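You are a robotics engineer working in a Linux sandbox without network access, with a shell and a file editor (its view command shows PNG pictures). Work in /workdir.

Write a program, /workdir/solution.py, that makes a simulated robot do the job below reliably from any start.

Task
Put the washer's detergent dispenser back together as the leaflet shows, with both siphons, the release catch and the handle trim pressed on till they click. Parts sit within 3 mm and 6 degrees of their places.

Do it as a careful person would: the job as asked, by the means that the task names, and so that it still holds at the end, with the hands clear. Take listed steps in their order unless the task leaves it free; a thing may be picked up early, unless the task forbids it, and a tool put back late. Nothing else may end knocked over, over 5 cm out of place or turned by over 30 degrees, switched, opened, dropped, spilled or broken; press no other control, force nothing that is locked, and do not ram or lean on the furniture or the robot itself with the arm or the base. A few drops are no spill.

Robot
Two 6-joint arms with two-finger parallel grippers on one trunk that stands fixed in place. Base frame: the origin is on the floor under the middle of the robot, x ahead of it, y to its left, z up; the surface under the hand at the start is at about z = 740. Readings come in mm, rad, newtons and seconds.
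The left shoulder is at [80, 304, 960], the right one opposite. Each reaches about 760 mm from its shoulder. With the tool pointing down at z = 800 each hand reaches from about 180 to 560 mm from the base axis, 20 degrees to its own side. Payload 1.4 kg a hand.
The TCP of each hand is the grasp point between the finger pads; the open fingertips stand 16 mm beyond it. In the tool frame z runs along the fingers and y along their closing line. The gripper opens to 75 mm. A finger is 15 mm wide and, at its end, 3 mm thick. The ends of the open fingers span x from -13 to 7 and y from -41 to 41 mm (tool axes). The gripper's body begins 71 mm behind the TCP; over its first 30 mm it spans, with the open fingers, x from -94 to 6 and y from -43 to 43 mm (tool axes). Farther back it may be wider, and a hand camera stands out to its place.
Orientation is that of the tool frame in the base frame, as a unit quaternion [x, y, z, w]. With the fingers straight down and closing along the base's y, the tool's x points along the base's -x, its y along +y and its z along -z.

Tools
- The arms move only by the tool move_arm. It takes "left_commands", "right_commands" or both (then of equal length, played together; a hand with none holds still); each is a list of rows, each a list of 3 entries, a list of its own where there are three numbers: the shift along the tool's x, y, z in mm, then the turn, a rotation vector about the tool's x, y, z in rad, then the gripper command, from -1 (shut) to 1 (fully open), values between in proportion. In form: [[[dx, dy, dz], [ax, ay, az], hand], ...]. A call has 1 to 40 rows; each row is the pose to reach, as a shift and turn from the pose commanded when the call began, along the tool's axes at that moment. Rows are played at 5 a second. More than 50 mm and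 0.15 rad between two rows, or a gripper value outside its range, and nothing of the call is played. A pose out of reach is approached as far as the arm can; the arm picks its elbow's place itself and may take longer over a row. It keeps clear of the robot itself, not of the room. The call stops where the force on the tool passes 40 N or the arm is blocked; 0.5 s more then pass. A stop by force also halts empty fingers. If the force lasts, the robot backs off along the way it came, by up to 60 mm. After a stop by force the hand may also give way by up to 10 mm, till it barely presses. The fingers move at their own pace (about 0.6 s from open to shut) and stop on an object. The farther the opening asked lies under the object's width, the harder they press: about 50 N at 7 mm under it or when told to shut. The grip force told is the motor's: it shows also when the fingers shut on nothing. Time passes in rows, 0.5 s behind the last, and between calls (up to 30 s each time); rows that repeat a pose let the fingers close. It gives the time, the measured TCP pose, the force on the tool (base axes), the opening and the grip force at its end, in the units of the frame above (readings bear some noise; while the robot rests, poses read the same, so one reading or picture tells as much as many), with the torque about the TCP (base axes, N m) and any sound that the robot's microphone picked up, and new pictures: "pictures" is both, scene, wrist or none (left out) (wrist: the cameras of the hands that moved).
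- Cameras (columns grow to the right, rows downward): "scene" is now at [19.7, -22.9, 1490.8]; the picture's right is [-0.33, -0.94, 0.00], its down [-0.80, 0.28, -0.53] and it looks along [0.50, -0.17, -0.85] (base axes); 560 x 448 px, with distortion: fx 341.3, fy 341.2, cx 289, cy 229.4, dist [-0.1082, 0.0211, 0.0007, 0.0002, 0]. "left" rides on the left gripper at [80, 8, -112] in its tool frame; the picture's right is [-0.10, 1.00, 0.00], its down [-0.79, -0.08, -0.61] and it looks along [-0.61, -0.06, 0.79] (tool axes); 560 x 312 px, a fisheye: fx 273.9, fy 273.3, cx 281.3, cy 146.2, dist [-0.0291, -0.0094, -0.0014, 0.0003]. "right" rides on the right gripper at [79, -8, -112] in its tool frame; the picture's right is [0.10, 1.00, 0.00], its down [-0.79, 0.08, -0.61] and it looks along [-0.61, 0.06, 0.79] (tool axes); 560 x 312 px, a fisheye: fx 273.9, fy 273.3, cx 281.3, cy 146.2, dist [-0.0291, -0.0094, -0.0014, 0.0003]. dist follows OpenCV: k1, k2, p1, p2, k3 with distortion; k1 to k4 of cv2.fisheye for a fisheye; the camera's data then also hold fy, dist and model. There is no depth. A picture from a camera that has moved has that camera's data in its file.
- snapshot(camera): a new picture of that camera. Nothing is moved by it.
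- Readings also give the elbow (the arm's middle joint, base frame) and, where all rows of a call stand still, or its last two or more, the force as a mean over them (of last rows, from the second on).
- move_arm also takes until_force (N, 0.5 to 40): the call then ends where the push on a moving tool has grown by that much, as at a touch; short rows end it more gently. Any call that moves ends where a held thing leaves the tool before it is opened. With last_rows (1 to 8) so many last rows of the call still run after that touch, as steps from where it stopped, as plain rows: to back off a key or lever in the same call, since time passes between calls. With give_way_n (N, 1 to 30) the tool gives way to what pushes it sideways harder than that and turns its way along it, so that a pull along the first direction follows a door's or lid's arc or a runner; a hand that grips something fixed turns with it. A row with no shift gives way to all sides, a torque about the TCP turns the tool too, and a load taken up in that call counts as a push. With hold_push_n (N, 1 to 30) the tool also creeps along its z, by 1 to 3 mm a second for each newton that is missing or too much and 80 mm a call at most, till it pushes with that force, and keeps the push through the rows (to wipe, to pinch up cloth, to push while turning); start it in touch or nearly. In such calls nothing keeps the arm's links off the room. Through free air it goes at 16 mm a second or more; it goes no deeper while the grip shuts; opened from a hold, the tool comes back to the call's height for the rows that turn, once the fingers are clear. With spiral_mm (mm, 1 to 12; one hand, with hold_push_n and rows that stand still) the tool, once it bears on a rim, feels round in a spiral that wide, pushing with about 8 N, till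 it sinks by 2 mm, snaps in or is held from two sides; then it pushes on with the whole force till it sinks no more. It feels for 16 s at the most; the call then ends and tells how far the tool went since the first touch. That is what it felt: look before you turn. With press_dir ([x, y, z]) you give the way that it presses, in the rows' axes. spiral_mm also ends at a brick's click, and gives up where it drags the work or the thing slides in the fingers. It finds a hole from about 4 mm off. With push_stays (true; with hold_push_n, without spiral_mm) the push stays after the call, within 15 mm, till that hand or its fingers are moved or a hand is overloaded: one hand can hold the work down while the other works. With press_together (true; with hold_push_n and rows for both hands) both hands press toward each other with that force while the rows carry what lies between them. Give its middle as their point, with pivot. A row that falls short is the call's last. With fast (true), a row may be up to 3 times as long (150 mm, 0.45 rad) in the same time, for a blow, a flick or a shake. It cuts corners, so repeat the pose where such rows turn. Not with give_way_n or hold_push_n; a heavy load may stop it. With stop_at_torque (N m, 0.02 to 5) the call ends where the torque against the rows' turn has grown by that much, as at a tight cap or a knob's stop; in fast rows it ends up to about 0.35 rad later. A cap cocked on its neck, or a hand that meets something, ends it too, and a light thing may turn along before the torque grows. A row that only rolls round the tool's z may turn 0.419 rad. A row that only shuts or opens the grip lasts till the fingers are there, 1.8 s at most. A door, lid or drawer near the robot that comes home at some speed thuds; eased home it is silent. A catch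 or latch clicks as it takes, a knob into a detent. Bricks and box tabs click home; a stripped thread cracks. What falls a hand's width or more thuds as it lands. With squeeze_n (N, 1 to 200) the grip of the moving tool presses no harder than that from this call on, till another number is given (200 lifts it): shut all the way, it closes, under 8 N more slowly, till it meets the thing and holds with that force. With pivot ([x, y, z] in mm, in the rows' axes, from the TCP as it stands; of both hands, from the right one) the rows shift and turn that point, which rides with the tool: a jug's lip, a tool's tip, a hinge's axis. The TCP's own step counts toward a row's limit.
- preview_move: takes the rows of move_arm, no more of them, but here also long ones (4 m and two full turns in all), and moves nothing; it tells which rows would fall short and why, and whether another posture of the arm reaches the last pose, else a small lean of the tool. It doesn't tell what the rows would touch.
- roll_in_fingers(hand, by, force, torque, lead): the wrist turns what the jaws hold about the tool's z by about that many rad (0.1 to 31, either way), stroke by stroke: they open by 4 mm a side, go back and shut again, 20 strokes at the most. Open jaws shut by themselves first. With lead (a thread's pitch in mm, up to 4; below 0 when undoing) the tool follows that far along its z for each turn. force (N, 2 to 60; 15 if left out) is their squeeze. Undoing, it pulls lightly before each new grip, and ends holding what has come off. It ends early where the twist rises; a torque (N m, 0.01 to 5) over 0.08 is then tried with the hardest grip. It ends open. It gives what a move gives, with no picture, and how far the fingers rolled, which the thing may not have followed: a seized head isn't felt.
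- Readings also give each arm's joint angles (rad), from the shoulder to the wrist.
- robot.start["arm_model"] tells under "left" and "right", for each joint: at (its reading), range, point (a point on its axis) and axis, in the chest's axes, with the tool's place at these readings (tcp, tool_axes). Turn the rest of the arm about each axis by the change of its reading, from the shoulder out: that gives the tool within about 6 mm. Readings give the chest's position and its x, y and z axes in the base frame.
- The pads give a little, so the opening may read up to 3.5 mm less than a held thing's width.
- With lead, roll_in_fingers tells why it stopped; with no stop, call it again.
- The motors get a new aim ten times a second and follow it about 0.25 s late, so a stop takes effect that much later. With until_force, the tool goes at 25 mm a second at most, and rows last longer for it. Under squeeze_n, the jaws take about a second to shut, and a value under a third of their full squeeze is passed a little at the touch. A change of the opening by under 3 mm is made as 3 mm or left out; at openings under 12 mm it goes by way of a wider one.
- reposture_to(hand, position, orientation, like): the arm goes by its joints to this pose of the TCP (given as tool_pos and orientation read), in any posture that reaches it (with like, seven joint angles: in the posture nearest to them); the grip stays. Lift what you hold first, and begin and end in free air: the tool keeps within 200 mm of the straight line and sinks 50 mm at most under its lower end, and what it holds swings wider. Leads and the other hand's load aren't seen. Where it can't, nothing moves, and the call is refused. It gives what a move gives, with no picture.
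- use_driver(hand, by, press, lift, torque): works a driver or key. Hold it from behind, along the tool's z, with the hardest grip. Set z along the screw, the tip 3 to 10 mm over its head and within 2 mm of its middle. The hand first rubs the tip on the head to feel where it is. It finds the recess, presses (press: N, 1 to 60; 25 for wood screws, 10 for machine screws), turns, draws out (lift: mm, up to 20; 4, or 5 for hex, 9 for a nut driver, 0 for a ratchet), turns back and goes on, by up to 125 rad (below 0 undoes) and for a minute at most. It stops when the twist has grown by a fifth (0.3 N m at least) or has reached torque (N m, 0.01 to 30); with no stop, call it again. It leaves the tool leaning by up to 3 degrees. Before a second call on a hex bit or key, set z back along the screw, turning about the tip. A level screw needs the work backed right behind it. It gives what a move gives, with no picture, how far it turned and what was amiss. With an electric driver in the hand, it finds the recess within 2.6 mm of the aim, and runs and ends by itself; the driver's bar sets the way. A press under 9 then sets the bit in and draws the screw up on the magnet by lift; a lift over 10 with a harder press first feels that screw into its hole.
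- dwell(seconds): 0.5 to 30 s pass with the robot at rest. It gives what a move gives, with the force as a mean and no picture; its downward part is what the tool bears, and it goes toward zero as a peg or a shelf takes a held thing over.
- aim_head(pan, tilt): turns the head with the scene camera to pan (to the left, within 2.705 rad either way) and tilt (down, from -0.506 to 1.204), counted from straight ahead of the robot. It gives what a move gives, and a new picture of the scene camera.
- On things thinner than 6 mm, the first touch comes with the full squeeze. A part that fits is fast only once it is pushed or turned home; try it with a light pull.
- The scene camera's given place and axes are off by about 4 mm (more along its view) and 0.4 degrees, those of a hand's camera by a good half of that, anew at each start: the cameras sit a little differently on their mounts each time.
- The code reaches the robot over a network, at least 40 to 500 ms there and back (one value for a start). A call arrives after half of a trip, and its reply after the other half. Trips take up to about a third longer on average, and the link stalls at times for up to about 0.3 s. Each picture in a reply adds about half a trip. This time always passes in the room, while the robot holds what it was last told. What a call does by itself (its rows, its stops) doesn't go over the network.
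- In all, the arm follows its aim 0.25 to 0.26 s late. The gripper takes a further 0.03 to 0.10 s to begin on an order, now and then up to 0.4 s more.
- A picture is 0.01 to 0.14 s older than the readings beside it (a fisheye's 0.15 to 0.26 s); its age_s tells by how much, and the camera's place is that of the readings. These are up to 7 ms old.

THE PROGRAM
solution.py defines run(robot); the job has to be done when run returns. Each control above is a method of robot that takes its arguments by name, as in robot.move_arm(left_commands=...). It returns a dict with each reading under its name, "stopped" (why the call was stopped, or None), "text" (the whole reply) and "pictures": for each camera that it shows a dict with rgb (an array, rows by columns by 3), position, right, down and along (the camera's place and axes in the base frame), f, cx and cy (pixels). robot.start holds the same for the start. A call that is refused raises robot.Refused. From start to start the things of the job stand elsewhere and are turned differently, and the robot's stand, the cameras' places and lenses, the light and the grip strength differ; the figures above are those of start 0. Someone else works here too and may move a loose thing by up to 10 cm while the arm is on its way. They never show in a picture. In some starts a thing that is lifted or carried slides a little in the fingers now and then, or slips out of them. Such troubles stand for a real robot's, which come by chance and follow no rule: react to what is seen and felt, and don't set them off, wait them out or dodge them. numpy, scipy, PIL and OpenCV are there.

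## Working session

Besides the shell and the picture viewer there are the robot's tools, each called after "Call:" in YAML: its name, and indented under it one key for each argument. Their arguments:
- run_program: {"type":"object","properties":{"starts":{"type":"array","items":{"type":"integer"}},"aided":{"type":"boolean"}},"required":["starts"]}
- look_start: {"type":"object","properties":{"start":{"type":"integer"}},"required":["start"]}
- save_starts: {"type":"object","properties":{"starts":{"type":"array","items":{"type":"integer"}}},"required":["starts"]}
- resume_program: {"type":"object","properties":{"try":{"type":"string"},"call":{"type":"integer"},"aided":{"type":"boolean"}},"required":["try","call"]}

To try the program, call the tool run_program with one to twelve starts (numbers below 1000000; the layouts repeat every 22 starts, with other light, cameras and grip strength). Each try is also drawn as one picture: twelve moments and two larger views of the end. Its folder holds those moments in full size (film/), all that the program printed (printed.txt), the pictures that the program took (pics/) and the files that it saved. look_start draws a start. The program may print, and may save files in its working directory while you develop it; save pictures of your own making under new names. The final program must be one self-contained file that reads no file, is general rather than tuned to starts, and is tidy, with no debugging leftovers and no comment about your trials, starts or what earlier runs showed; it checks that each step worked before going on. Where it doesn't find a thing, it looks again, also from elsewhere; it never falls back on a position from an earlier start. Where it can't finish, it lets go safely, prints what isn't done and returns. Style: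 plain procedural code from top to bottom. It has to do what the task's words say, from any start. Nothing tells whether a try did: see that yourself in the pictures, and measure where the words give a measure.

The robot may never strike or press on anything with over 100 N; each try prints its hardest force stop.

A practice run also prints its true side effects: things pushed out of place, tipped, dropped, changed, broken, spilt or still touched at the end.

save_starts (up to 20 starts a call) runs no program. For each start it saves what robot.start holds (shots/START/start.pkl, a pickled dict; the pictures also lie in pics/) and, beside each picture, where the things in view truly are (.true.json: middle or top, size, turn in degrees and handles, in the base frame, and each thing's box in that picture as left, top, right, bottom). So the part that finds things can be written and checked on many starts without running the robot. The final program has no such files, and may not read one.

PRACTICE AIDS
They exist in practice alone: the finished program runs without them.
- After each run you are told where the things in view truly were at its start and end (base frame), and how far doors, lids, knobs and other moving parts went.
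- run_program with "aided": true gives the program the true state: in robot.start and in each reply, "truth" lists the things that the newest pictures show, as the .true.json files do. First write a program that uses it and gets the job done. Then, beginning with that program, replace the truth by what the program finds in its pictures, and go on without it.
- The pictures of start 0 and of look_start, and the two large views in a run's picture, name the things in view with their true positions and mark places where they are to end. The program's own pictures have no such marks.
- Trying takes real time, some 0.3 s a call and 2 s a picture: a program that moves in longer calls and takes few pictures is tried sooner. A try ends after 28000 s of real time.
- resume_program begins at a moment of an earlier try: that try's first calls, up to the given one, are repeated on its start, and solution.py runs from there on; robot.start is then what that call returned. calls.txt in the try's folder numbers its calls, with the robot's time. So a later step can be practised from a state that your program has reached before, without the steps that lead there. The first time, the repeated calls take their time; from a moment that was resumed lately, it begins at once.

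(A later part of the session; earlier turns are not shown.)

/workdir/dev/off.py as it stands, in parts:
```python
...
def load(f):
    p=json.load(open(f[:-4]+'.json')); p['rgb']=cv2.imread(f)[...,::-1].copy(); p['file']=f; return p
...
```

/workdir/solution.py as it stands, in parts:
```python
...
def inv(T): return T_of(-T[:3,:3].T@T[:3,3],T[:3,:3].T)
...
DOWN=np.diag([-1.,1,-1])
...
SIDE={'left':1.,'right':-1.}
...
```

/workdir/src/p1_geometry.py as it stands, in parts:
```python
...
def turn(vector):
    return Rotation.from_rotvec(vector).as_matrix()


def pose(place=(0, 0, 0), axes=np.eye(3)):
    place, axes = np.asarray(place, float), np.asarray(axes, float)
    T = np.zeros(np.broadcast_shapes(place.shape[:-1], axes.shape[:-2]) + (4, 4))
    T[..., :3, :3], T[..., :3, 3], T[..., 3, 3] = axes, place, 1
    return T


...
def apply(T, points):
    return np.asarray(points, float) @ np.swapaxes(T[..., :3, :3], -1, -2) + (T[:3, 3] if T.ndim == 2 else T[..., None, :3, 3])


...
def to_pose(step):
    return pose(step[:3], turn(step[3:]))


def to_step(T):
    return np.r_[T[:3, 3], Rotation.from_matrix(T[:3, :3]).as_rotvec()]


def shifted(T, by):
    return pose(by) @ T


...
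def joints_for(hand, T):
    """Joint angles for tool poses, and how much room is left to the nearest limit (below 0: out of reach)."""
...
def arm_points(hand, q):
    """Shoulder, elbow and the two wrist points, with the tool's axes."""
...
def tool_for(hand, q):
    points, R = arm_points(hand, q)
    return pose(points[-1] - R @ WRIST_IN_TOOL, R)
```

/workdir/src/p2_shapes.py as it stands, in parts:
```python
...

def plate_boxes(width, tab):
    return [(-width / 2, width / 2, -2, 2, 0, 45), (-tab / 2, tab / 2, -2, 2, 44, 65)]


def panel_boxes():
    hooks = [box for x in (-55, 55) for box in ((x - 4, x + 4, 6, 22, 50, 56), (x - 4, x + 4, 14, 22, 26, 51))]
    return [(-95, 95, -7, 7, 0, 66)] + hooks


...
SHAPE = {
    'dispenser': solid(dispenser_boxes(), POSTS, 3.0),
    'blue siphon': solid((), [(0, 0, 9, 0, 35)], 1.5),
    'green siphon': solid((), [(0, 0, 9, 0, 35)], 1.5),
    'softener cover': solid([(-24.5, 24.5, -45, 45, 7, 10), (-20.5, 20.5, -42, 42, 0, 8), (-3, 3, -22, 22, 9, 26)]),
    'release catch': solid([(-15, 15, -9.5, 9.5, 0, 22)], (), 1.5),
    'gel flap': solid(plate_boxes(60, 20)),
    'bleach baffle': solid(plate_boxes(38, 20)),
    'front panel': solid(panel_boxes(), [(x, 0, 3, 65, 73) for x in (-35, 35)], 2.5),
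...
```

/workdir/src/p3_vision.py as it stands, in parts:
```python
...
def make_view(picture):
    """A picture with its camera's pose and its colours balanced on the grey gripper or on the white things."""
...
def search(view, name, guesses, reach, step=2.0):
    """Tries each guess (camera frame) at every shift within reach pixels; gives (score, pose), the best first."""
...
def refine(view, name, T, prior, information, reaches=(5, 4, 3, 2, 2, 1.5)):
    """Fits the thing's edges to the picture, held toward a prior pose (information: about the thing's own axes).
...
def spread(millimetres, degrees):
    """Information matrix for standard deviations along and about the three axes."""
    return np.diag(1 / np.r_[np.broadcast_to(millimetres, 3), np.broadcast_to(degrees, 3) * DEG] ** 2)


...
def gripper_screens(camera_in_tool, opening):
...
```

View /workdir/start0/pics/000_scene.png

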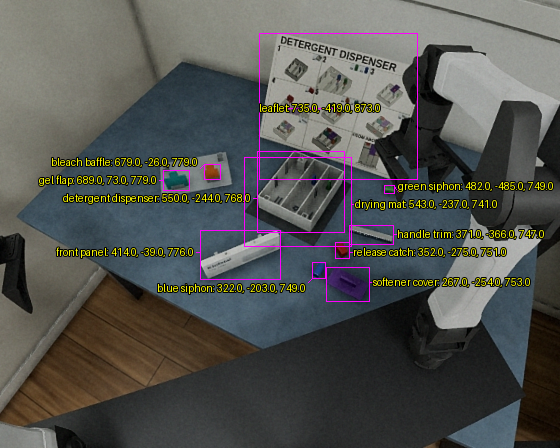

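```bash
cd /workdir && head -60 tmp/all.txt && cat dev/e3.py dev/e5.py && ls runs
```

```text
--- 0
   detergent dispenser [550, -244, 768] [156, 190, 50] -140.0 0 [743.0, 793.0] 
   gel flap [689, 73, 779] [60, 4, 65] -95.0 0 [746.0, 811.0] 
   bleach baffle [679, -26, 779] [38, 4, 65] -95.0 0 [746.0, 811.0] 
   softener cover [267, -254, 753] [49, 90, 26] -50.0 0 [740.0, 766.0] 
   front panel [414, -39, 776] [190, 29, 73] -84.0 0 [740.0, 813.0] 
   blue siphon [322, -203, 749] [18, 18, 35] -49.0 89 [740.0, 758.0] 
   green siphon [482, -485, 749] [18, 18, 35] 57.0 89 [740.0, 758.0] 
   release catch [352, -275, 751] [30, 19, 22] -170.0 0 [740.0, 762.0] 
   handle trim [371, -366, 747] [110, 16, 14] 52.0 0 [740.0, 754.0] 
   drying mat [543, -237, 741] [210, 230, 3] -140.0 0 [740.0, 743.0] 
   leaflet [735, -419, 873] [420, 193, 265] -133.0 0 [740.0, 1005.0] 
--- 1
   detergent dispenser [655, 49, 768] [156, 190, 50] -85.0 0 [743.0, 793.0] 
   gel flap [526, 383, 779] [60, 4, 65] -81.0 0 [746.0, 811.0] 
   bleach baffle [541, 284, 779] [38, 4, 65] -81.0 0 [746.0, 811.0] 
   softener cover [610, -133, 753] [49, 90, 26] 107.0 0 [740.0, 766.0] 
   front panel [672, 364, 781] [190, 29, 73] -161.0 3 [740.0, 822.0] 
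   blue siphon [459, 174, 749] [18, 18, 35] 150.0 89 [740.0, 758.0] 
   green siphon [499, -248, 749] [18, 18, 35] -127.0 89 [740.0, 758.0] 
   release catch [484, 32, 751] [30, 19, 22] 166.0 0 [740.0, 762.0] 
   handle trim [382, 71, 747] [110, 16, 14] 121.0 0 [740.0, 754.0] 
   slotted rest [573, 340, 750] [200, 130, 20] -81.0 0 [740.0, 760.0] 
   drying mat [645, 48, 741] [210, 230, 3] -85.0 0 [740.0, 743.0] 
--- 2
   detergent dispenser [430, -264, 767] [156, 190, 50] -92.0 1 [740.0, 795.0] 
   gel flap [455, 29, 779] [60, 4, 65] -84.0 0 [746.0, 811.0] 
   bleach baffle [466, -71, 779] [38, 4, 65] -84.0 0 [746.0, 811.0] 
   softener cover [380, -391, 753] [49, 90, 26] 95.0 0 [740.0, 766.0] 
   front panel [656, 53, 776] [190, 29, 73] -70.0 0 [740.0, 813.0] 
   blue siphon [375, -112, 749] [18, 18, 35] 23.0 89 [740.0, 758.0] 
   green siphon [610, -553, 749] [18, 18, 35] -177.0 89 [740.0, 758.0] 
   release catch [429, -456, 751] [30, 19, 22] -166.0 0 [740.0, 762.0] 
   handle trim [381, -530, 747] [110, 16, 14] 93.0 0 [740.0, 754.0] 
   drying mat [574, -283, 741] [210, 230, 3] -93.0 0 [740.0, 743.0] 
--- 3
   detergent dispenser [607, -45, 768] [156, 190, 50] -87.0 0 [743.0, 793.0] 
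   gel flap [485, 254, 779] [60, 4, 65] -103.0 0 [746.0, 811.0] 
   bleach baffle [462, 156, 779] [38, 4, 65] -103.0 0 [746.0, 811.0] 
   softener cover [528, -300, 753] [49, 90, 26] -162.0 0 [740.0, 766.0] 
   front panel [556, 314, 781] [190, 29, 73] 65.0 3 [740.0, 823.0] 
   blue siphon [402, -3, 749] [18, 18, 35] -168.0 89 [740.0, 758.0] 
   green siphon [462, -192, 749] [18, 18, 35] 49.0 89 [740.0, 758.0] 
   release catch [391, -265, 751] [30, 19, 22] -23.0 0 [740.0, 762.0] 
   handle trim [699, -233, 747] [110, 16, 14] -66.0 0 [740.0, 754.0] 
   slotted rest [513, 196, 750] [200, 130, 20] -103.0 0 [740.0, 760.0] 
   drying mat [597, -45, 741] [210, 230, 3] -87.0 0 [740.0, 743.0] 
--- 4
   detergent dispenser [582, -5, 768] [156, 190, 50] -84.0 0 [743.0, 793.0] 
   gel flap [433, 278, 779] [60, 4, 65] -82.0 0 [746.0, 811.0] 
   bleach baffle [447, 178, 779] [38, 4, 65] -82.0 0 [746.0, 811.0] 
   softener cover [639, -288, 753] [49, 90, 26] 117.0 0 [740.0, 766.0] 
   front panel [597, 282, 780] [190, 29, 73] 24.0 2 [740.0, 820.0] 
   blue siphon [436, -276, 749] [18, 18, 35] -160.0 89 [740.0, 758.0] 
   green siphon [511, -207, 749] [18, 18, 35] 104.0 89 [740.0, 758.0] 
   release catch [402, 85, 751] [30, 19, 22] 24.0 0 [740.0, 762.0] 
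   handle trim [407, -167, 747] [110, 16, 14] -101.0 0 [740.0, 754.0] 
   slotted rest [480, 233, 750] [200, 130, 20] -82.0 0 [740.0, 760.0] 
--- 5
   detergent dispenser [564, 111, 768] [156, 190, 50] -89.0 0 [743.0, 793.0] 
def run(robot):
    init(robot)
    d=truth(robot.start,'detergent dispenser')['centre']
    V=[(0,0,0),(0,-15,0),(0,20,0),(90,0,0),(90,0,25),(-90,0,0),(-90,0,-25),(0,15,30),(0,15,-30)]
    if d[1]<0:
        h='right'
        orbit(h,[430,-264,775],815,[(0,-15,0),(0,20,0),(90,0,0),(-90,0,0),(100,-25,0)],dmin=210)
        for p in ([485,-264,780],[375,-264,780]):
            orbit(h,p,803,[(0,-15,0),(0,20,0),(90,0,0),(-90,0,0),(-90,-25,0)])
        for p in ([380,-391,753],[429,-456,751],[381,-530,747]):
            orbit(h,p,803 if p[1]>-400 else 780,[(0,-15,0),(0,30,0),(90,0,0),(-90,0,0)])
    else:
        h='left'
        orbit(h,[344,288,790],825,[(0,-15,0),(0,20,0),(0,45,0),(90,0,0),(-90,0,0),(-90,-30,0),(90,-30,0)],dmin=150)
        orbit(h,[524,378,785],822,[(0,0,0),(0,20,0),(0,45,0),(90,0,0),(-90,0,0)])
        for p in ([409,138,751],[364,78,749]):
            orbit(h,p,775,[(0,-15,0),(0,30,0),(90,0,0),(-90,0,0)])
    dump()
def run(robot):
    init(robot)
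    q=np.array([-1.2,-0.08,1.8,1.42,np.pi/2,0])
    T={h:fkq(h,q) for h in SIDE}
    r=robot.move_arm(left_commands=jrows('left',T['left'],24),right_commands=jrows('right',T['right'],24),pictures='scene')
    pickle.dump(r,open('park.pkl','wb'))
    if 'reach' in r['text'] or r['stopped']: print(r['text'])
002_start1
004_start0
005_start2
006_start0
007_start2
007_start7
008_start7
009_start100
009_start101
009_start102
009_start103
009_start104
009_start105
009_start106
009_start107
009_start108
009_start109
009_start110
010_start111
010_start112
010_start113
010_start114
010_start115
010_start116
010_start117
010_start118
010_start119
010_start120
010_start121
```

```bash
cd /workdir && cat > dev/layouts.py <<'EOF'
import re,numpy as np,cv2,ast
L={};cur=None
for line in open('/workdir/tmp/all.txt'):
    if line.startswith('---'): cur=int(line.split()[1]); L[cur]={}; continue
    m=re.match(r'\s*(.*?) (\[.*?\]) (\[.*?\]) (\S+) (\S+)',line)
    if m: L[cur][m[1]]=(ast.literal_eval(m[2]),ast.literal_eval(m[3]),float(m[4]),float(m[5]))
if __name__=='__main__':
    col={'detergent dispenser':(255,255,255),'gel flap':(200,200,0),'bleach baffle':(0,140,255),'softener cover':(200,0,160),'front panel':(190,190,190),'blue siphon':(255,80,0),'green siphon':(0,220,0),'release catch':(0,0,255),'handle trim':(140,255,255),'drying mat':(90,90,90),'leaflet':(60,120,120),'slotted rest':(120,90,90)}
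    ims=[]
    s=.3
    for k in range(22):
        im=np.zeros((250,450,3),np.uint8)+25
        P=lambda x,y:(int(225-y*s),int(270-x*s))
        for sy in(1,-1):
            cv2.circle(im,P(60,300*sy),int(485*s),(0,90,0),1); cv2.circle(im,P(60,300*sy),int(570*s),(0,50,90),1)
        for n,(c,sz,yaw,t) in L[k].items():
            a,b=sz[0]/2,sz[1]/2
            if 'siphon' in n: a,b=17,9
            R=np.array([[np.cos(np.radians(yaw)),-np.sin(np.radians(yaw))],[np.sin(np.radians(yaw)),np.cos(np.radians(yaw))]])
            pts=np.array([P(*(R@p+c[:2])) for p in np.array([[a,b],[-a,b],[-a,-b],[a,-b]])])
            cv2.polylines(im,[pts],True,col[n],1 if n in('drying mat','leaflet','slotted rest','detergent dispenser') else 2)
            if n=='front panel': cv2.circle(im,P(*(R@[0,25]+c[:2])),2,(0,0,255),-1)
        cv2.putText(im,str(k),(3,14),0,.5,(0,255,255),1); im[-1]=120; im[:,-1]=120
        ims.append(im)
    while len(ims)%4: ims.append(np.zeros_like(ims[0]))
    cv2.imwrite('/workdir/tmp/layouts.png',np.vstack([np.hstack(ims[i:i+4]) for i in range(0,len(ims),4)]))
EOF
python dev/layouts.py; ls tmp | head -80
```

```text
a.png
all.txt
b.png
f1.py
f2.py
f3.py
f4.py
f5.py
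f6.py
k.py
keep.pkl
layouts.png
m0.png
m1.png
m2.png
m3.png
poses1.pkl
poses2.pkl
```

View /workdir/tmp/layouts.png

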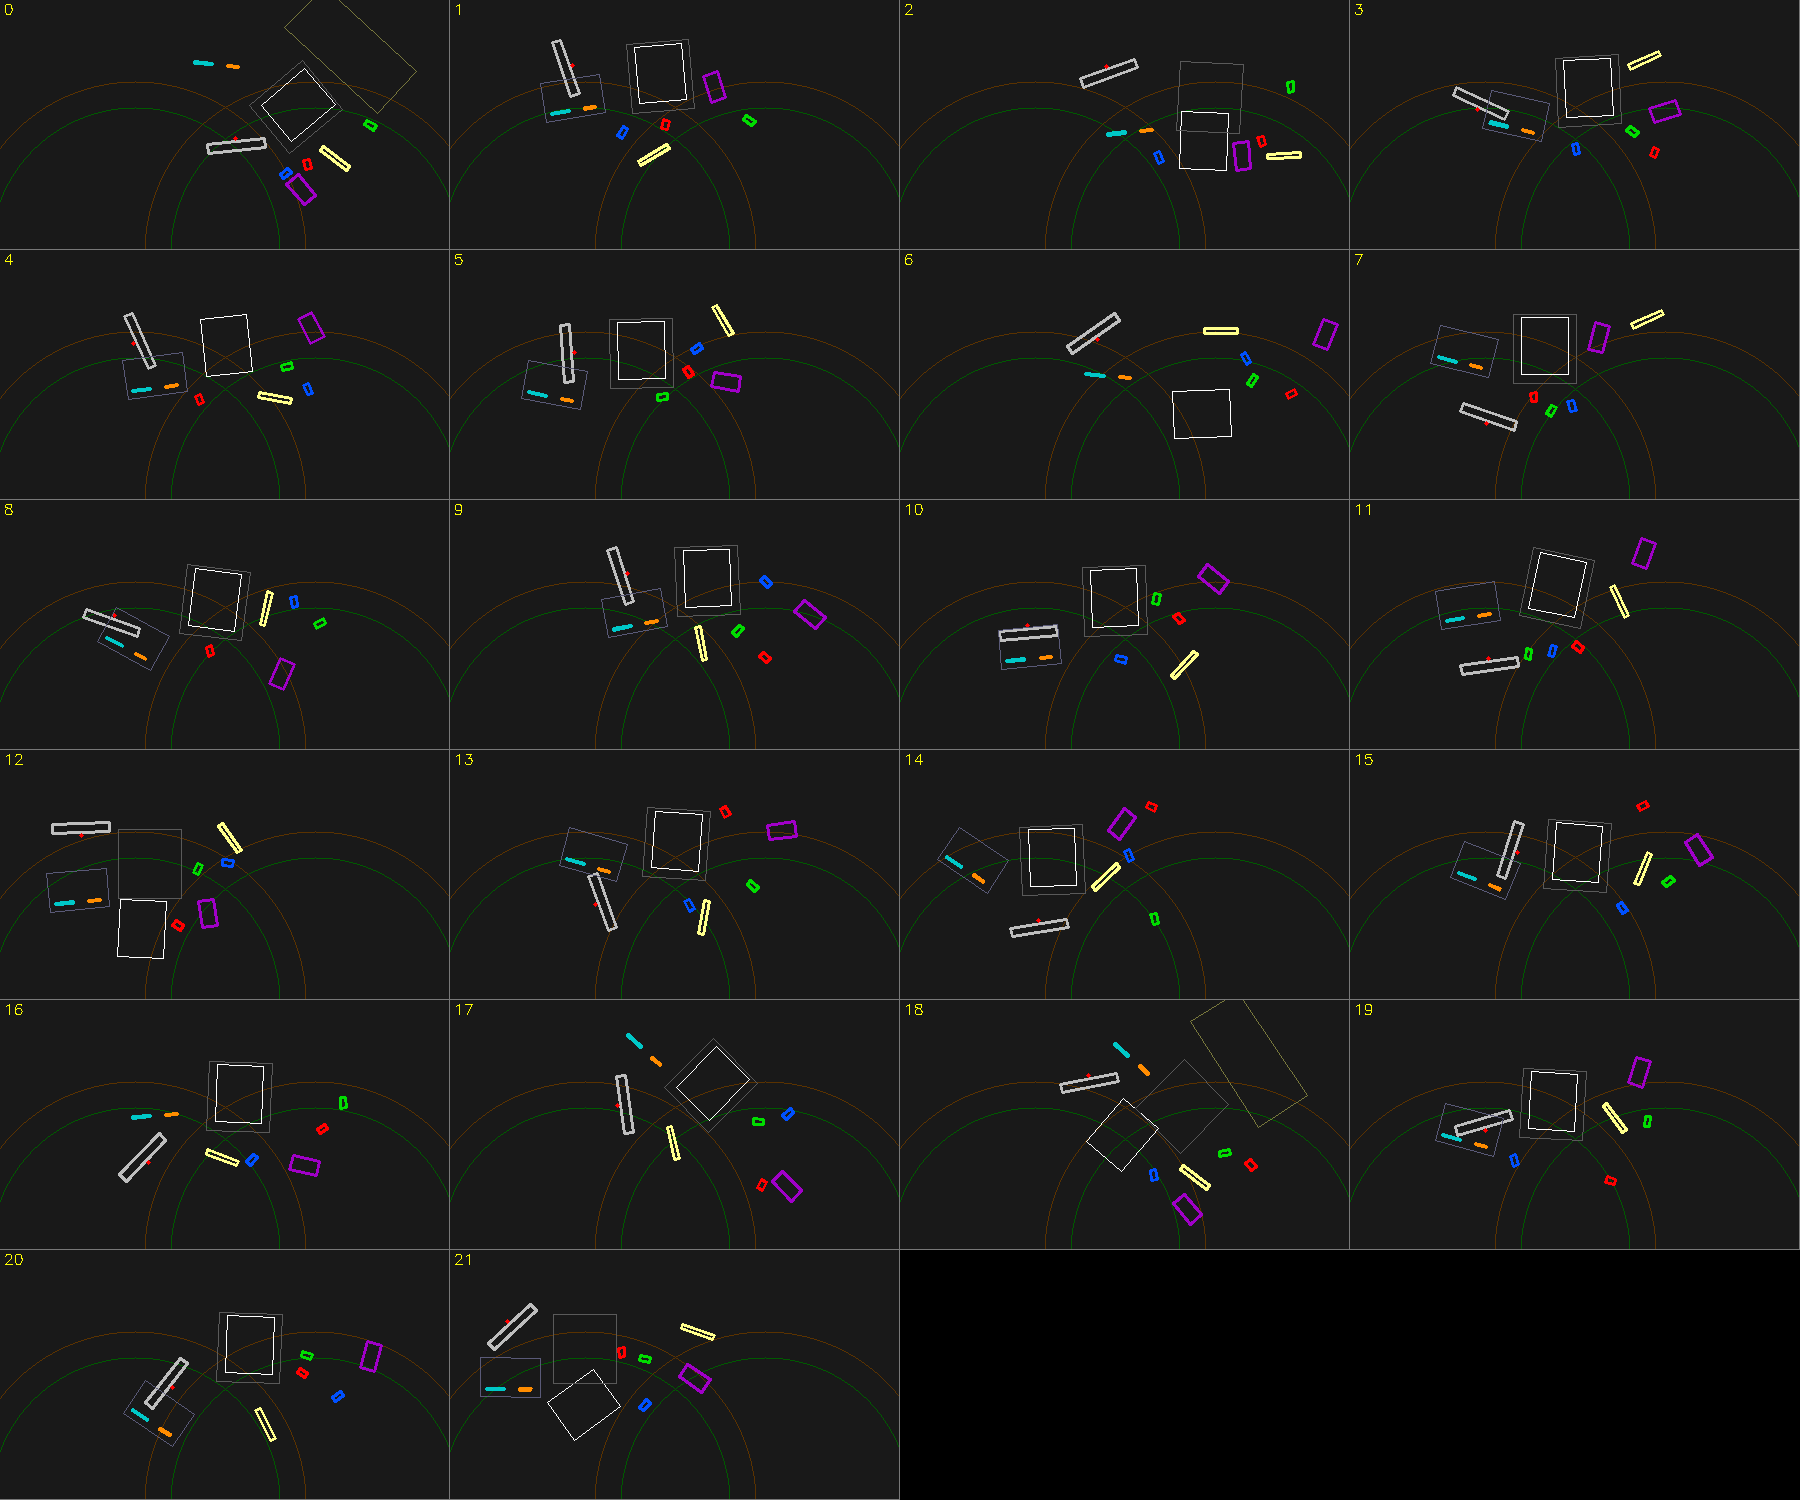

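```bash
cd /workdir && python - <<'EOF'
import re
s=open('src/p2_shapes.py').read()
s=s.replace("""    return [(-width / 2, width / 2, -2, 2, 0, 45), (-tab / 2, tab / 2, -2, 2, 44, 65)]""","""    return [(-width / 2, width / 2, -2, 2, 0, 45), (-11, 11, -2, 2, 44, 65)]""").replace("def plate_boxes(width, tab)","def plate_boxes(width)").replace("plate_boxes(60, 20)","plate_boxes(60)").replace("plate_boxes(38, 20)","plate_boxes(38)")
s=s.replace("((x - 4, x + 4, 6, 22, 50, 56), (x - 4, x + 4, 14, 22, 26, 51))","((x - 4, x + 4, 7, 21, 50, 56.5), (x - 4, x + 4, 13, 21, 26.5, 51))").replace("(-95, 95, -7, 7, 0, 66)","(-95, 95, -8, 8, 0, 66)")
s=s.replace("[(-24.5, 24.5, -45, 45, 7, 10), (-20.5, 20.5, -42, 42, 0, 8), (-3, 3, -22, 22, 9, 26)]","[(-24.5, 24.5, -45, 45, 6, 9), (-20.5, 20.5, -42, 42, 0, 7), (-3, 3, -20, 20, 8, 26)]")
open('src/p2_shapes.py','w').write(s)
EOF
cat > src/p4_moves.py <<'EOF'
# ---------------------------------------------------------------- moving

hands = {'left': {}, 'right': {}}


def note(reply):
    for hand, state in hands.items():
        if hand + '_tool_pos' in reply:
            state['read'] = pose(reply[hand + '_tool_pos'], Rotation.from_quat(reply[hand + '_orientation']).as_matrix())
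            state['width'] = reply[hand + '_gripper_width']
    return reply


def wake(robot):
    note(robot.start)
    for hand, state in hands.items():
        state.update(aim=state['read'], opening=min(state['width'], 75), load=None, error=np.eye(4))
        state['camera'] = inv(state['read']) @ make_view(robot.start['pictures'][hand])['pose']


def play(robot, hand, path, pictures='none', **options):
    """Sends the hand along poses as its motors read them; gives the last reply."""
    state = hands[hand]
    for first in range(0, len(path), 40):
        part = path[first:first + 40]
        steps = [to_step(inv(state['aim']) @ T) for T in part]
        rows = [[step[:3].tolist(), step[3:].tolist(), float(np.clip(state['opening'] / 37.5 - 1, -1, 1))] for step in steps]
        wanted = pictures if first + 40 >= len(path) else 'none'
        reply = note(robot.move_arm(**{hand + '_commands': rows}, pictures=wanted, **options))
        fell_short = reply['stopped'] or 'out of reach' in reply['text']
        state['aim'] = state['read'] if fell_short else part[-1]
        if fell_short:
            break
    return reply


def line(start, end, pace=25.0, swing=0.1):
    """Poses on the straight way between two poses, at most pace mm and swing rad apart."""
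    step = to_step(inv(start) @ end)
    count = int(max(np.linalg.norm(step[:3]) / pace, np.linalg.norm(step[3:]) / swing)) + 1
    return [start @ to_pose(step * (k + 1) / count) for k in range(count)]


def arc(hand, start, end):
    """Poses on the way between two poses on which all joints turn evenly, easing in and out."""
    first, last = joints_for(hand, start)[0], joints_for(hand, end)[0]
    fine = np.array([tool_for(hand, q) for q in np.linspace(first, last, 13)])
    steps = np.array([to_step(inv(a) @ b) for a, b in zip(fine, fine[1:])])
    longest = max(np.linalg.norm(steps[:, :3], axis=1).max() / 32, np.linalg.norm(steps[:, 3:], axis=1).max() / 0.1)
    share = np.linspace(0, 1, int(12 * longest * 1.3) + 2)[1:]
    share = 0.4 * share + 0.6 * share ** 2 * (3 - 2 * share)
    return [tool_for(hand, first + (last - first) * u) for u in share]


EOF
cat > dev/build.sh <<'EOF'
#!/bin/bash
cd /workdir; cat src/p*.py "$@" > solution.py; python -c "import ast;ast.parse(open('solution.py').read())"; wc -l solution.py
EOF
chmod +x dev/build.sh
cat > dev/x0.py <<'EOF'
import pickle
np.set_printoptions(precision=1,suppress=True,linewidth=170)
LOG=[]
def truth(r,name):
    for t in r.get('truth',[]):
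        if t['name']==name: return t
def true_pose(t):
    n=t['name'].replace('detergent ',''); R=turn(Z*t['yaw']*DEG)
    return pose(np.array(t['centre'])-R@SHAPE[n]['middle'],R)
HANDP=np.array([(-13,-41,16),(-13,41,16),(7,-41,16),(7,41,16),(-98,-60,-50),(-98,60,-50),(6,43,-71),(6,-43,-71),(100,-25,-95),(100,25,-95),(70,25,-90),(70,-25,-90),(105,0,-130),(-90,0,-170)],float)
def tool_R(h,p,roll,tilt,side=0):
    az=np.arctan2(p[1]-300*SIDE[h],p[0]-60)
    return turn(Z*az)@turn(-Y*tilt*DEG)@turn(X*side*DEG)@DOWN@turn(Z*roll*DEG)
def view_pose(h,tgt,roll,tilt,side,floor,dmin=110,ang=17):
    R=tool_R(h,tgt,roll,tilt,side); C=hands[h]['camera']
    ray=C[:3,:3]@np.array([0,-np.sin(ang*DEG),np.cos(ang*DEG)])
    for d in range(dmin,400,5):
        T=pose(np.array(tgt)-R@(C[:3,3]+ray*d),R)
        if apply(T,HANDP)[:,2].min()>floor: return T
def rec(h,r,tag=''):
    LOG.append((h,tag,hands[h]['aim'].copy(),dict(r))); return r
def dump(): pickle.dump(LOG,open('log.pkl','wb'))
EOF
cat > dev/x1.py <<'EOF'
def run(robot):
    wake(robot)
    d=np.array(truth(robot.start,'detergent dispenser')['centre'],float); d[2]=780
    h='right' if d[1]<0 else 'left'; s=hands[h]
    rng=np.random.default_rng(1); n=0
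    while n<36:
        T=view_pose(h,d,rng.uniform(-110,110),rng.uniform(-25,30),rng.uniform(-25,25),840,int(rng.uniform(190,260)))
        if T is None or joints_for(h,T)[1]<0.08: continue
        path=arc(h,s['aim'],T)
        if min(apply(P,HANDP)[:,2].min() for P in path)<825: continue
        r=rec(h,play(robot,h,path+[T]*3,'wrist'),'orbit'); n+=1
        if r['stopped'] or 'reach' in r['text']: print(r['text'])
    T=view_pose(h,d,0,0,0,830,190)
    rec(h,play(robot,h,arc(h,s['aim'],T)+[T]*3,'wrist'),'step')
    for ax in (X,Y,Z):
        for sg,cnt in ((1,6),(-1,8)):
            for k in range(cnt):
                T=shifted(T,ax*sg*1.5)
                rec(h,play(robot,h,[T]*3,'wrist'),'step')
    dump()
EOF
dev/build.sh dev/x0.py dev/x1.py
```

```text
511 solution.py
```

Call:
run_program:
  starts: [2,12]
  aided: true

```text
start 2: the program ran to its end; ended at 245 s after 81 calls; force stops 0; side effects: none; picture: runs/011_start2/film.png
truly, at the start (base frame, mm): detergent dispenser middle [430.0, -264.0, 767.0], turned -92.0 degrees; gel flap middle [455.0, 29.0, 779.0], turned -84.0 degrees; bleach baffle middle [466.0, -71.0, 779.0], turned -84.0 degrees; softener cover middle [380.0, -391.0, 753.0], turned 95.0 degrees; front panel middle [656.0, 53.0, 776.0], turned -70.0 degrees; blue siphon middle [375.0, -112.0, 749.0], turned 23.0 degrees; green siphon middle [610.0, -553.0, 749.0], turned -177.0 degrees; release catch middle [429.0, -456.0, 751.0], turned -166.0 degrees; handle trim middle [381.0, -530.0, 747.0], turned 93.0 degrees; drying mat middle [574.0, -283.0, 741.0], turned -93.0 degrees
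truly, at the end (base frame, mm): detergent dispenser middle [430.0, -264.0, 767.0], turned -92.0 degrees; gel flap middle [455.0, 29.0, 779.0], turned -84.0 degrees; bleach baffle middle [466.0, -71.0, 779.0], turned -84.0 degrees; softener cover middle [380.0, -391.0, 753.0], turned 95.0 degrees; front panel middle [656.0, 53.0, 776.0], turned -70.0 degrees; blue siphon middle [375.0, -112.0, 749.0], turned 23.0 degrees; green siphon middle [610.0, -553.0, 749.0], turned -177.0 degrees; release catch middle [429.0, -456.0, 751.0], turned -166.0 degrees; handle trim middle [381.0, -530.0, 747.0], turned 93.0 degrees; drying mat middle [574.0, -283.0, 741.0], turned -93.0 degrees; slotted rest middle [500.0, -17.0, 750.0], turned -84.0 degrees; leaflet middle [828.0, -252.0, 873.0], turned -89.0 degrees

start 12: the program ran to its end; ended at 218 s after 80 calls; force stops 0; side effects: none; picture: runs/011_start12/film.png
truly, at the start (base frame, mm): detergent dispenser middle [303.0, 277.0, 765.0], turned -93.0 degrees; gel flap middle [389.0, 535.0, 779.0], turned -85.0 degrees; bleach baffle middle [398.0, 435.0, 779.0], turned -85.0 degrees; softener cover middle [355.0, 57.0, 753.0], turned -82.0 degrees; front panel middle [640.0, 479.0, 776.0], turned 92.0 degrees; blue siphon middle [523.0, -9.0, 749.0], turned 84.0 degrees; green siphon middle [504.0, 90.0, 749.0], turned -23.0 degrees; release catch middle [314.0, 156.0, 751.0], turned 56.0 degrees; handle trim middle [606.0, -16.0, 747.0], turned -144.0 degrees; slotted rest middle [433.0, 489.0, 750.0], turned -85.0 degrees; drying mat middle [520.0, 250.0, 741.0], turned -90.0 degrees
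truly, at the end (base frame, mm): detergent dispenser middle [303.0, 277.0, 765.0], turned -93.0 degrees; gel flap middle [389.0, 535.0, 779.0], turned -85.0 degrees; bleach baffle middle [398.0, 435.0, 779.0], turned -85.0 degrees; softener cover middle [355.0, 57.0, 753.0], turned -82.0 degrees; front panel middle [640.0, 479.0, 776.0], turned 92.0 degrees; blue siphon middle [523.0, -9.0, 749.0], turned 84.0 degrees; green siphon middle [504.0, 90.0, 749.0], turned -23.0 degrees; release catch middle [314.0, 156.0, 751.0], turned 56.0 degrees; handle trim middle [606.0, -16.0, 747.0], turned -144.0 degrees; drying mat middle [520.0, 250.0, 741.0], turned -90.0 degrees; slotted rest middle [433.0, 489.0, 750.0], turned -85.0 degrees
arm can: row 20 (row 20: the arm would meet the robot's body; short by 1.0 mm and 0.087 rad)
right_tool_pos: [315.7, -349.4, 967.1]
right_orientation: [0.001, 1.0, -0.007, -0.004]
right_force: [-0.2, 0.2, -0.1]
right_ft_torque: [0.03, -0.01, 0.01]
right_gripper_width: 74.9
right_grasp_force: 0.0
right_joint angles: [-0.155, 0.127, 0.0, 1.744, 1.278, 1.587, -0.152]
right_elbow: [112.8, -307.9, 1222.0]
left joints allow a turn about the tool's z of: [1.92, 0.0]
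chest position: [0.0, 0.1, 959.8]
chest axes: [[1.0, 0.0, 0.0], [0.0, 1.0, 0.0], [0.0, 0.0, 1.0]]
head pan, tilt: [0.503, 1.073]
time: 71.4
left_tool_pos: [241.0, 279.5, 848.0]
left_orientation: [-0.012, 0.998, -0.018, 0.061]
left_force: [1.4, 0.0, -1.5]
left_ft_torque: [0.03, -0.04, 0.06]
left_gripper_width: 74.9
left_grasp_force: 0.1
left_joint angles: [0.066, -0.155, 0.0, 2.503, 0.67, 1.545, 0.093]
left_elbow: [39.1, 301.1, 1221.0]
left hand out of reach, approached as far as the arm can: row 16 (row 16: the arm would meet the robot's body; short by 1.0 mm and 0.087 rad)
right_tool_pos: [315.7, -349.5, 967.1]
right_orientation: [0.001, 1.0, -0.007, -0.004]
right_force: [0.6, -0.2, -1.3]
right_ft_torque: [0.03, -0.01, 0.01]
right_gripper_width: 74.9
right_grasp_force: 0.0
right_joint angles: [-0.155, 0.127, 0.0, 1.744, 1.278, 1.587, -0.152]
right_elbow: [112.8, -307.9, 1222.0]
left joints allow a turn about the tool's z of: [0.0, -2.094]
chest position: [0.0, 0.1, 959.8]
chest axes: [[1.0, 0.0, 0.0], [0.0, 1.0, 0.0], [0.0, 0.0, 1.0]]
head pan, tilt: [0.503, 1.073]
time: 163.3
left_tool_pos: [256.2, 267.0, 873.4]
left_orientation: [0.248, 0.943, 0.119, 0.187]
left_force: [0.5, -0.4, -0.1]
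left_ft_torque: [0.01, 0.06, -0.04]
left_gripper_width: 74.9
left_grasp_force: 0.2
left_joint angles: [0.443, -0.37, 0.0, 2.588, 0.585, 1.871, -0.124]
left_elbow: [-7.8, 332.0, 1206.1]
left hand out of reach, approached as far as the arm can: row 2 (row 2: the arm would meet the robot's body; short by 2.0 mm and 0.07 rad)
right_tool_pos: [315.8, -349.5, 967.1]
right_orientation: [0.001, 1.0, -0.007, -0.004]
right_force: [-1.2, -0.4, -0.3]
right_ft_torque: [0.03, -0.01, -0.03]
right_gripper_width: 74.9
right_grasp_force: 0.0
right_joint angles: [-0.155, 0.127, 0.0, 1.744, 1.278, 1.587, -0.152]
right_elbow: [112.8, -307.9, 1222.0]
left joints allow a turn about the tool's z of: [2.094, 0.0]
chest position: [0.0, 0.1, 959.8]
chest axes: [[1.0, 0.0, 0.0], [0.0, 1.0, 0.0], [0.0, 0.0, 1.0]]
head pan, tilt: [0.503, 1.073]
```

```bash
cd /workdir && cat > tmp/g1.py <<'EOF'
exec(open('/workdir/dev/off.py').read())
def fitrun(run):
    log=pickle.load(open(f'runs/{run}/log.pkl','rb')); out=[]
    D=None
    for h,tag,aim,r in log:
        if h not in r['pictures']: continue
        if D is None: D=true_pose([t for t in r['truth'] if t['name']=='detergent dispenser'][0])
        v=make_view(r['pictures'][h]); read=pose(r[h+'_tool_pos'],Rotation.from_quat(r[h+'_orientation']).as_matrix())
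        C=inv(read)@v['pose']; v['screens']=gripper_screens(C,75)
        G=inv(v['pose'])@D
        t=time.time()
        best=None
        gs=[G@pose(axes=turn(Z*a*DEG)) for a in(-6,-3,0,3,6)]
        for sc,T in search(v,'dispenser',gs,30,2)[:3]:
            T,f,told=refine(v,'dispenser',T,T,spread(15,5),(6,5,4,3,2,2,1.5,1.5))
            if best is None or f>best[0]: best=(f,T,told)
        f,T,told=best
        tool=D@inv(T)@inv(C)
        out.append(dict(h=h,tag=tag,aim=aim,read=read,tool=tool,fit=f,q=np.array(r[h+'_joint angles']),T=T,C=C,told=told,force=r[h+'_force'],D=D))
        e=to_step(inv(read)@tool); c=to_step(inv(aim)@read)
        if len(out)%3==0 and tag=='orbit': print(tag,'%.2f'%f,'err',e[:3],e[3:]/DEG,'cmd',c[:3],c[3:]/DEG,'%.1fs'%(time.time()-t))
    return out
if __name__=='__main__':
    for run in sys.argv[1:]:
        pickle.dump(fitrun(run),open(f'tmp/fit_{run}.pkl','wb'))
EOF
python tmp/g1.py 011_start2 011_start12
```

```text
orbit 0.93 err [ 3.47 -5.83  5.13] [-2.82  4.06 -2.26] cmd [1.43 0.13 1.67] [-0.68  0.42 -0.1 ] 0.3s
orbit 0.99 err [ 3.6  -1.14  6.15] [ 4.9  -0.08 -1.08] cmd [-0.31 -1.55  0.98] [ 0.44  0.18 -0.38] 0.3s
orbit 0.99 err [ 6.05 -2.64  3.7 ] [-4.9  -0.73 -1.38] cmd [ 0.42  0.44 -0.93] [ 0.35 -0.14  0.44] 0.3s
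orbit 0.99 err [ 3.65 -2.09  6.86] [-5.15  0.71 -0.43] cmd [1.06 0.35 0.4 ] [-0.3   0.03  0.37] 0.3s
orbit 0.98 err [-0.25 -3.8   8.33] [ 4.2   1.64 -2.92] cmd [ 0.37 -1.29  0.86] [ 0.72  0.24 -0.01] 0.3s
orbit 0.99 err [-2.16  2.42 -2.79] [ 1.95  4.2  -0.25] cmd [-1.2  -0.2  -1.62] [-0.54 -0.68  0.15] 0.2s
orbit 0.98 err [-1.68  4.69 -0.1 ] [ 1.56  4.25 -0.09] cmd [ 0.34  0.31 -0.8 ] [ 0.11 -0.37 -0.3 ] 0.2s
orbit 0.99 err [ 2.44 -2.48  5.09] [-4.33  2.69 -0.47] cmd [0.94 0.52 1.75] [-0.36  0.32  0.1 ] 0.3s
orbit 0.99 err [-2.96 -7.29 -0.14] [-0.44  4.35 -2.65] cmd [-0.75 -0.88 -1.31] [-0.09 -0.42  0.74] 0.2s
orbit 0.97 err [ 1.6  -1.11  5.34] [ 0.95  4.77 -0.02] cmd [ 1.4  -0.67  0.23] [0.14 0.48 0.7 ] 0.3s
orbit 0.98 err [ 3.37 -7.69  6.01] [-2.54  3.62 -3.09] cmd [-0.58 -0.42 -1.43] [-0.08 -0.09  0.39] 0.2s
orbit 0.99 err [-4.71 -3.6  -1.83] [ 0.23  4.77 -1.64] cmd [-0.74 -0.32 -1.  ] [-0.4  -0.28 -0.09] 0.2s
orbit 0.91 err [-7.1   7.53 -0.9 ] [-1.32  1.74 -2.52] cmd [-0.02  0.61 -1.09] [-0.3  -0.3  -0.38] 0.2s
orbit 0.98 err [-3.91  6.95  1.18] [ 0.5   1.76 -2.57] cmd [-0.02  0.15  0.79] [ 0.16 -0.24 -0.27] 0.2s
orbit 0.97 err [-3.11  2.61  4.59] [-2.05 -1.1  -2.47] cmd [ 1.06  0.6  -0.48] [0.23 0.09 0.05] 0.2s
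orbit 0.88 err [-5.36  3.19  7.31] [-2.09 -1.22 -1.89] cmd [ 1.13 -0.23 -0.63] [0.03 0.36 0.02] 0.2s
orbit 0.92 err [-7.46  4.38 -0.81] [-1.46  0.07 -2.38] cmd [ 0.84  0.52 -1.5 ] [ 0.2  -0.22  0.39] 0.2s
orbit 0.95 err [0.13 5.42 2.37] [ 0.81  1.58 -2.51] cmd [-0.02 -0.67 -0.28] [-0.37  0.04  0.43] 0.2s
orbit 0.93 err [ 0.67  7.14 -0.3 ] [ 0.25  1.48 -2.5 ] cmd [-1.56  0.2   0.99] [0.11 1.56 1.37] 0.2s
orbit 0.97 err [-2.69  2.18  4.99] [-2.39 -0.45 -2.6 ] cmd [ 0.12 -0.67  0.85] [-2.08 -0.44  2.2 ] 0.2s
orbit 0.91 err [-3.02  3.01  1.35] [ 1.    0.97 -2.7 ] cmd [0.17 1.89 2.08] [2.05 0.66 0.98] 0.2s
orbit 0.87 err [-3.89  7.39  5.26] [-1.76  1.99 -2.01] cmd [0.14 0.27 0.9 ] [0.21 1.43 1.66] 0.2s
orbit 0.90 err [2.54 4.91 5.23] [ 1.07  2.15 -1.9 ] cmd [ 0.85  0.48 -0.07] [ 1.25 -0.21  1.74] 0.2s
```

```bash
cd /workdir && ls -la tmp/fit_* && cat > tmp/g2.py <<'EOF'
exec(open('/workdir/dev/off.py').read())
from scipy.optimize import least_squares
def axes_of(h,q):
    T0=tool_for(h,q); J=[]
    for i in range(6):
        d=np.zeros(6); d[i]=1e-5; J.append(to_step(inv(T0)@tool_for(h,q+d))/1e-5)
    return np.array(J).T
def grav(h,q,m_tool=1.0):
    pts,R=arm_points(h,q); 
    def U(q):
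        p,R=arm_points(h,q); T=tool_for(h,q)
        return 1.5*(p[0,2]+p[1,2])/2+1.0*(p[1,2]+p[2,2])/2+0.5*(p[2,2]+p[3,2])/2+m_tool*apply(T,np.array([-30,0,-110.]))[2]
    return np.array([(U(q+np.eye(6)[i]*1e-5)-U(q))/1e-5 for i in range(6)])*9.81e-3
for run in sys.argv[1:]:
    F=[f for f in pickle.load(open(f'tmp/fit_{run}.pkl','rb')) if f['fit']>.85 and f['tag']=='orbit']
    h=F[0]['h']; Q=[joints_for(h,f['read'])[0] for f in F]; G=np.array([grav(h,q) for q in Q])
    Qp=[np.zeros(6)]+[np.sign(b-a) for a,b in zip(Q,Q[1:])]
    for name,use in (('offsets',(0,)),('+sag',(0,1)),('+sag+sign(g)',(0,1,2)),('+dir',(0,3)),('all',(0,1,2,3))):
        def res(p,full=False):
            out=[]; P=p[:24].reshape(4,6)
            for f,q,g,dq in zip(F,Q,G,Qp):
                d=sum(P[k]*(np.ones(6),g/5,np.tanh(g/.1),dq)[k] for k in use)*DEG
                tool=tool_for(h,q+d)@to_pose(np.r_[p[24:27],p[27:30]*DEG])
                e=to_step(inv(tool)@f['D']@to_pose(np.r_[p[30:33],p[33:36]*DEG])@inv(f['T'])@inv(f['C']))
                out.append(np.r_[e[:3],e[3:]/DEG*3])
            if full: return np.array(out)/[1,1,1,3,3,3]
            return np.r_[np.ravel(out),p[:24]/3,p[24:27]/2,p[27:30]/.3,p[30:33]/.5,p[33:36]/.5]
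        s=least_squares(res,np.zeros(36)); r=res(s.x,True)
        print(run,name,len(F),'rms',r.std(0)); print('   ',*[s.x[:24].reshape(4,6)[k] for k in use],'cam',s.x[24:30])
EOF
python tmp/g2.py 011_start2 011_start12
```

```text
-rw-r--r-- 1 agent agent 101095 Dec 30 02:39 tmp/fit_011_start12.pkl
-rw-r--r-- 1 agent agent 102385 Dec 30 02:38 tmp/fit_011_start2.pkl
011_start2 offsets 36 rms [0.98 0.98 1.62 0.31 0.25 0.18]
    [-0.13 -1.47  1.67  0.83 -0.02 -1.13] cam [ 2.13 -0.52  3.75 -0.12  0.26 -0.  ]
011_start2 +sag 36 rms [0.79 0.61 0.67 0.17 0.2  0.13]
    [-0.18  1.37 -1.12  0.61 -0.09 -1.16] [-0.    1.08 -2.19  1.89 10.71  0.52] cam [ 1.76 -0.51  2.32 -0.08  0.   -0.  ]
011_start2 +sag+sign(g) 36 rms [0.78 0.59 0.69 0.17 0.2  0.13]
    [-0.18  0.75 -0.7   0.57 -0.09 -1.15] [ 0.    1.12 -2.49  4.16  4.04  0.02] [ 0.   -0.75  0.7  -0.13  0.38  0.06] cam [ 1.61 -0.53  1.96 -0.08 -0.05 -0.  ]
011_start2 +dir 36 rms [0.8  0.87 1.51 0.27 0.21 0.14]
    [-0.24 -0.86  0.88  1.27 -0.15 -1.11] [-0.11 -0.05  0.21  0.08  0.07  0.  ] cam [ 2.08 -0.47  3.63 -0.11  0.21 -0.  ]
011_start2 all 36 rms [0.49 0.46 0.64 0.17 0.19 0.06]
    [-0.18  0.87 -0.9   0.73 -0.09 -1.12] [ 0.    1.09 -2.58  3.99  3.4   0.03] [-0.   -0.87  0.9  -0.14  0.33  0.21] [-0.14  0.02  0.09  0.1   0.02 -0.02] cam [ 1.6  -0.58  1.44 -0.08 -0.04 -0.  ]
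011_start12 offsets 32 rms [1.36 1.06 0.65 0.34 0.3  0.2 ]
    [-0.02 -1.08  0.81  0.39  0.93  1.91] cam [-4.    3.94  3.53 -0.32  0.32 -0.09]
011_start12 +sag 32 rms [0.81 0.62 0.52 0.23 0.25 0.17]
    [ 0.1  -0.43 -1.07  0.44  1.    1.99] [-0.    0.34 -1.75 -0.26 11.26  0.41] cam [-4.48  3.84  4.61 -0.27  0.11 -0.09]
011_start12 +sag+sign(g) 32 rms [0.77 0.52 0.55 0.23 0.25 0.17]
    [ 0.1  -0.25 -0.35  0.15  0.98  2.  ] [ 0.    0.37 -1.63  1.97  4.45  0.02] [ 0.    0.25  0.35 -0.16  0.45  0.07] cam [-4.85  3.78  3.96 -0.25  0.02 -0.09]
011_start12 +dir 32 rms [1.12 0.81 0.75 0.31 0.28 0.18]
    [-0.   -0.94  0.5   0.61  0.96  1.94] [-0.14 -0.08 -0.02 -0.15  0.1  -0.03] cam [-3.92  3.84  4.01 -0.32  0.32 -0.09]
011_start12 all 32 rms [0.7  0.4  0.55 0.23 0.24 0.14]
    [ 0.09 -0.07 -0.55  0.1   0.99  2.02] [-0.    0.47 -1.94  2.54  3.74  0.02] [-0.    0.07  0.55 -0.12  0.43  0.24] [-0.14  0.05  0.01 -0.02  0.03 -0.01] cam [-4.74  3.76  3.42 -0.25  0.02 -0.09]
```

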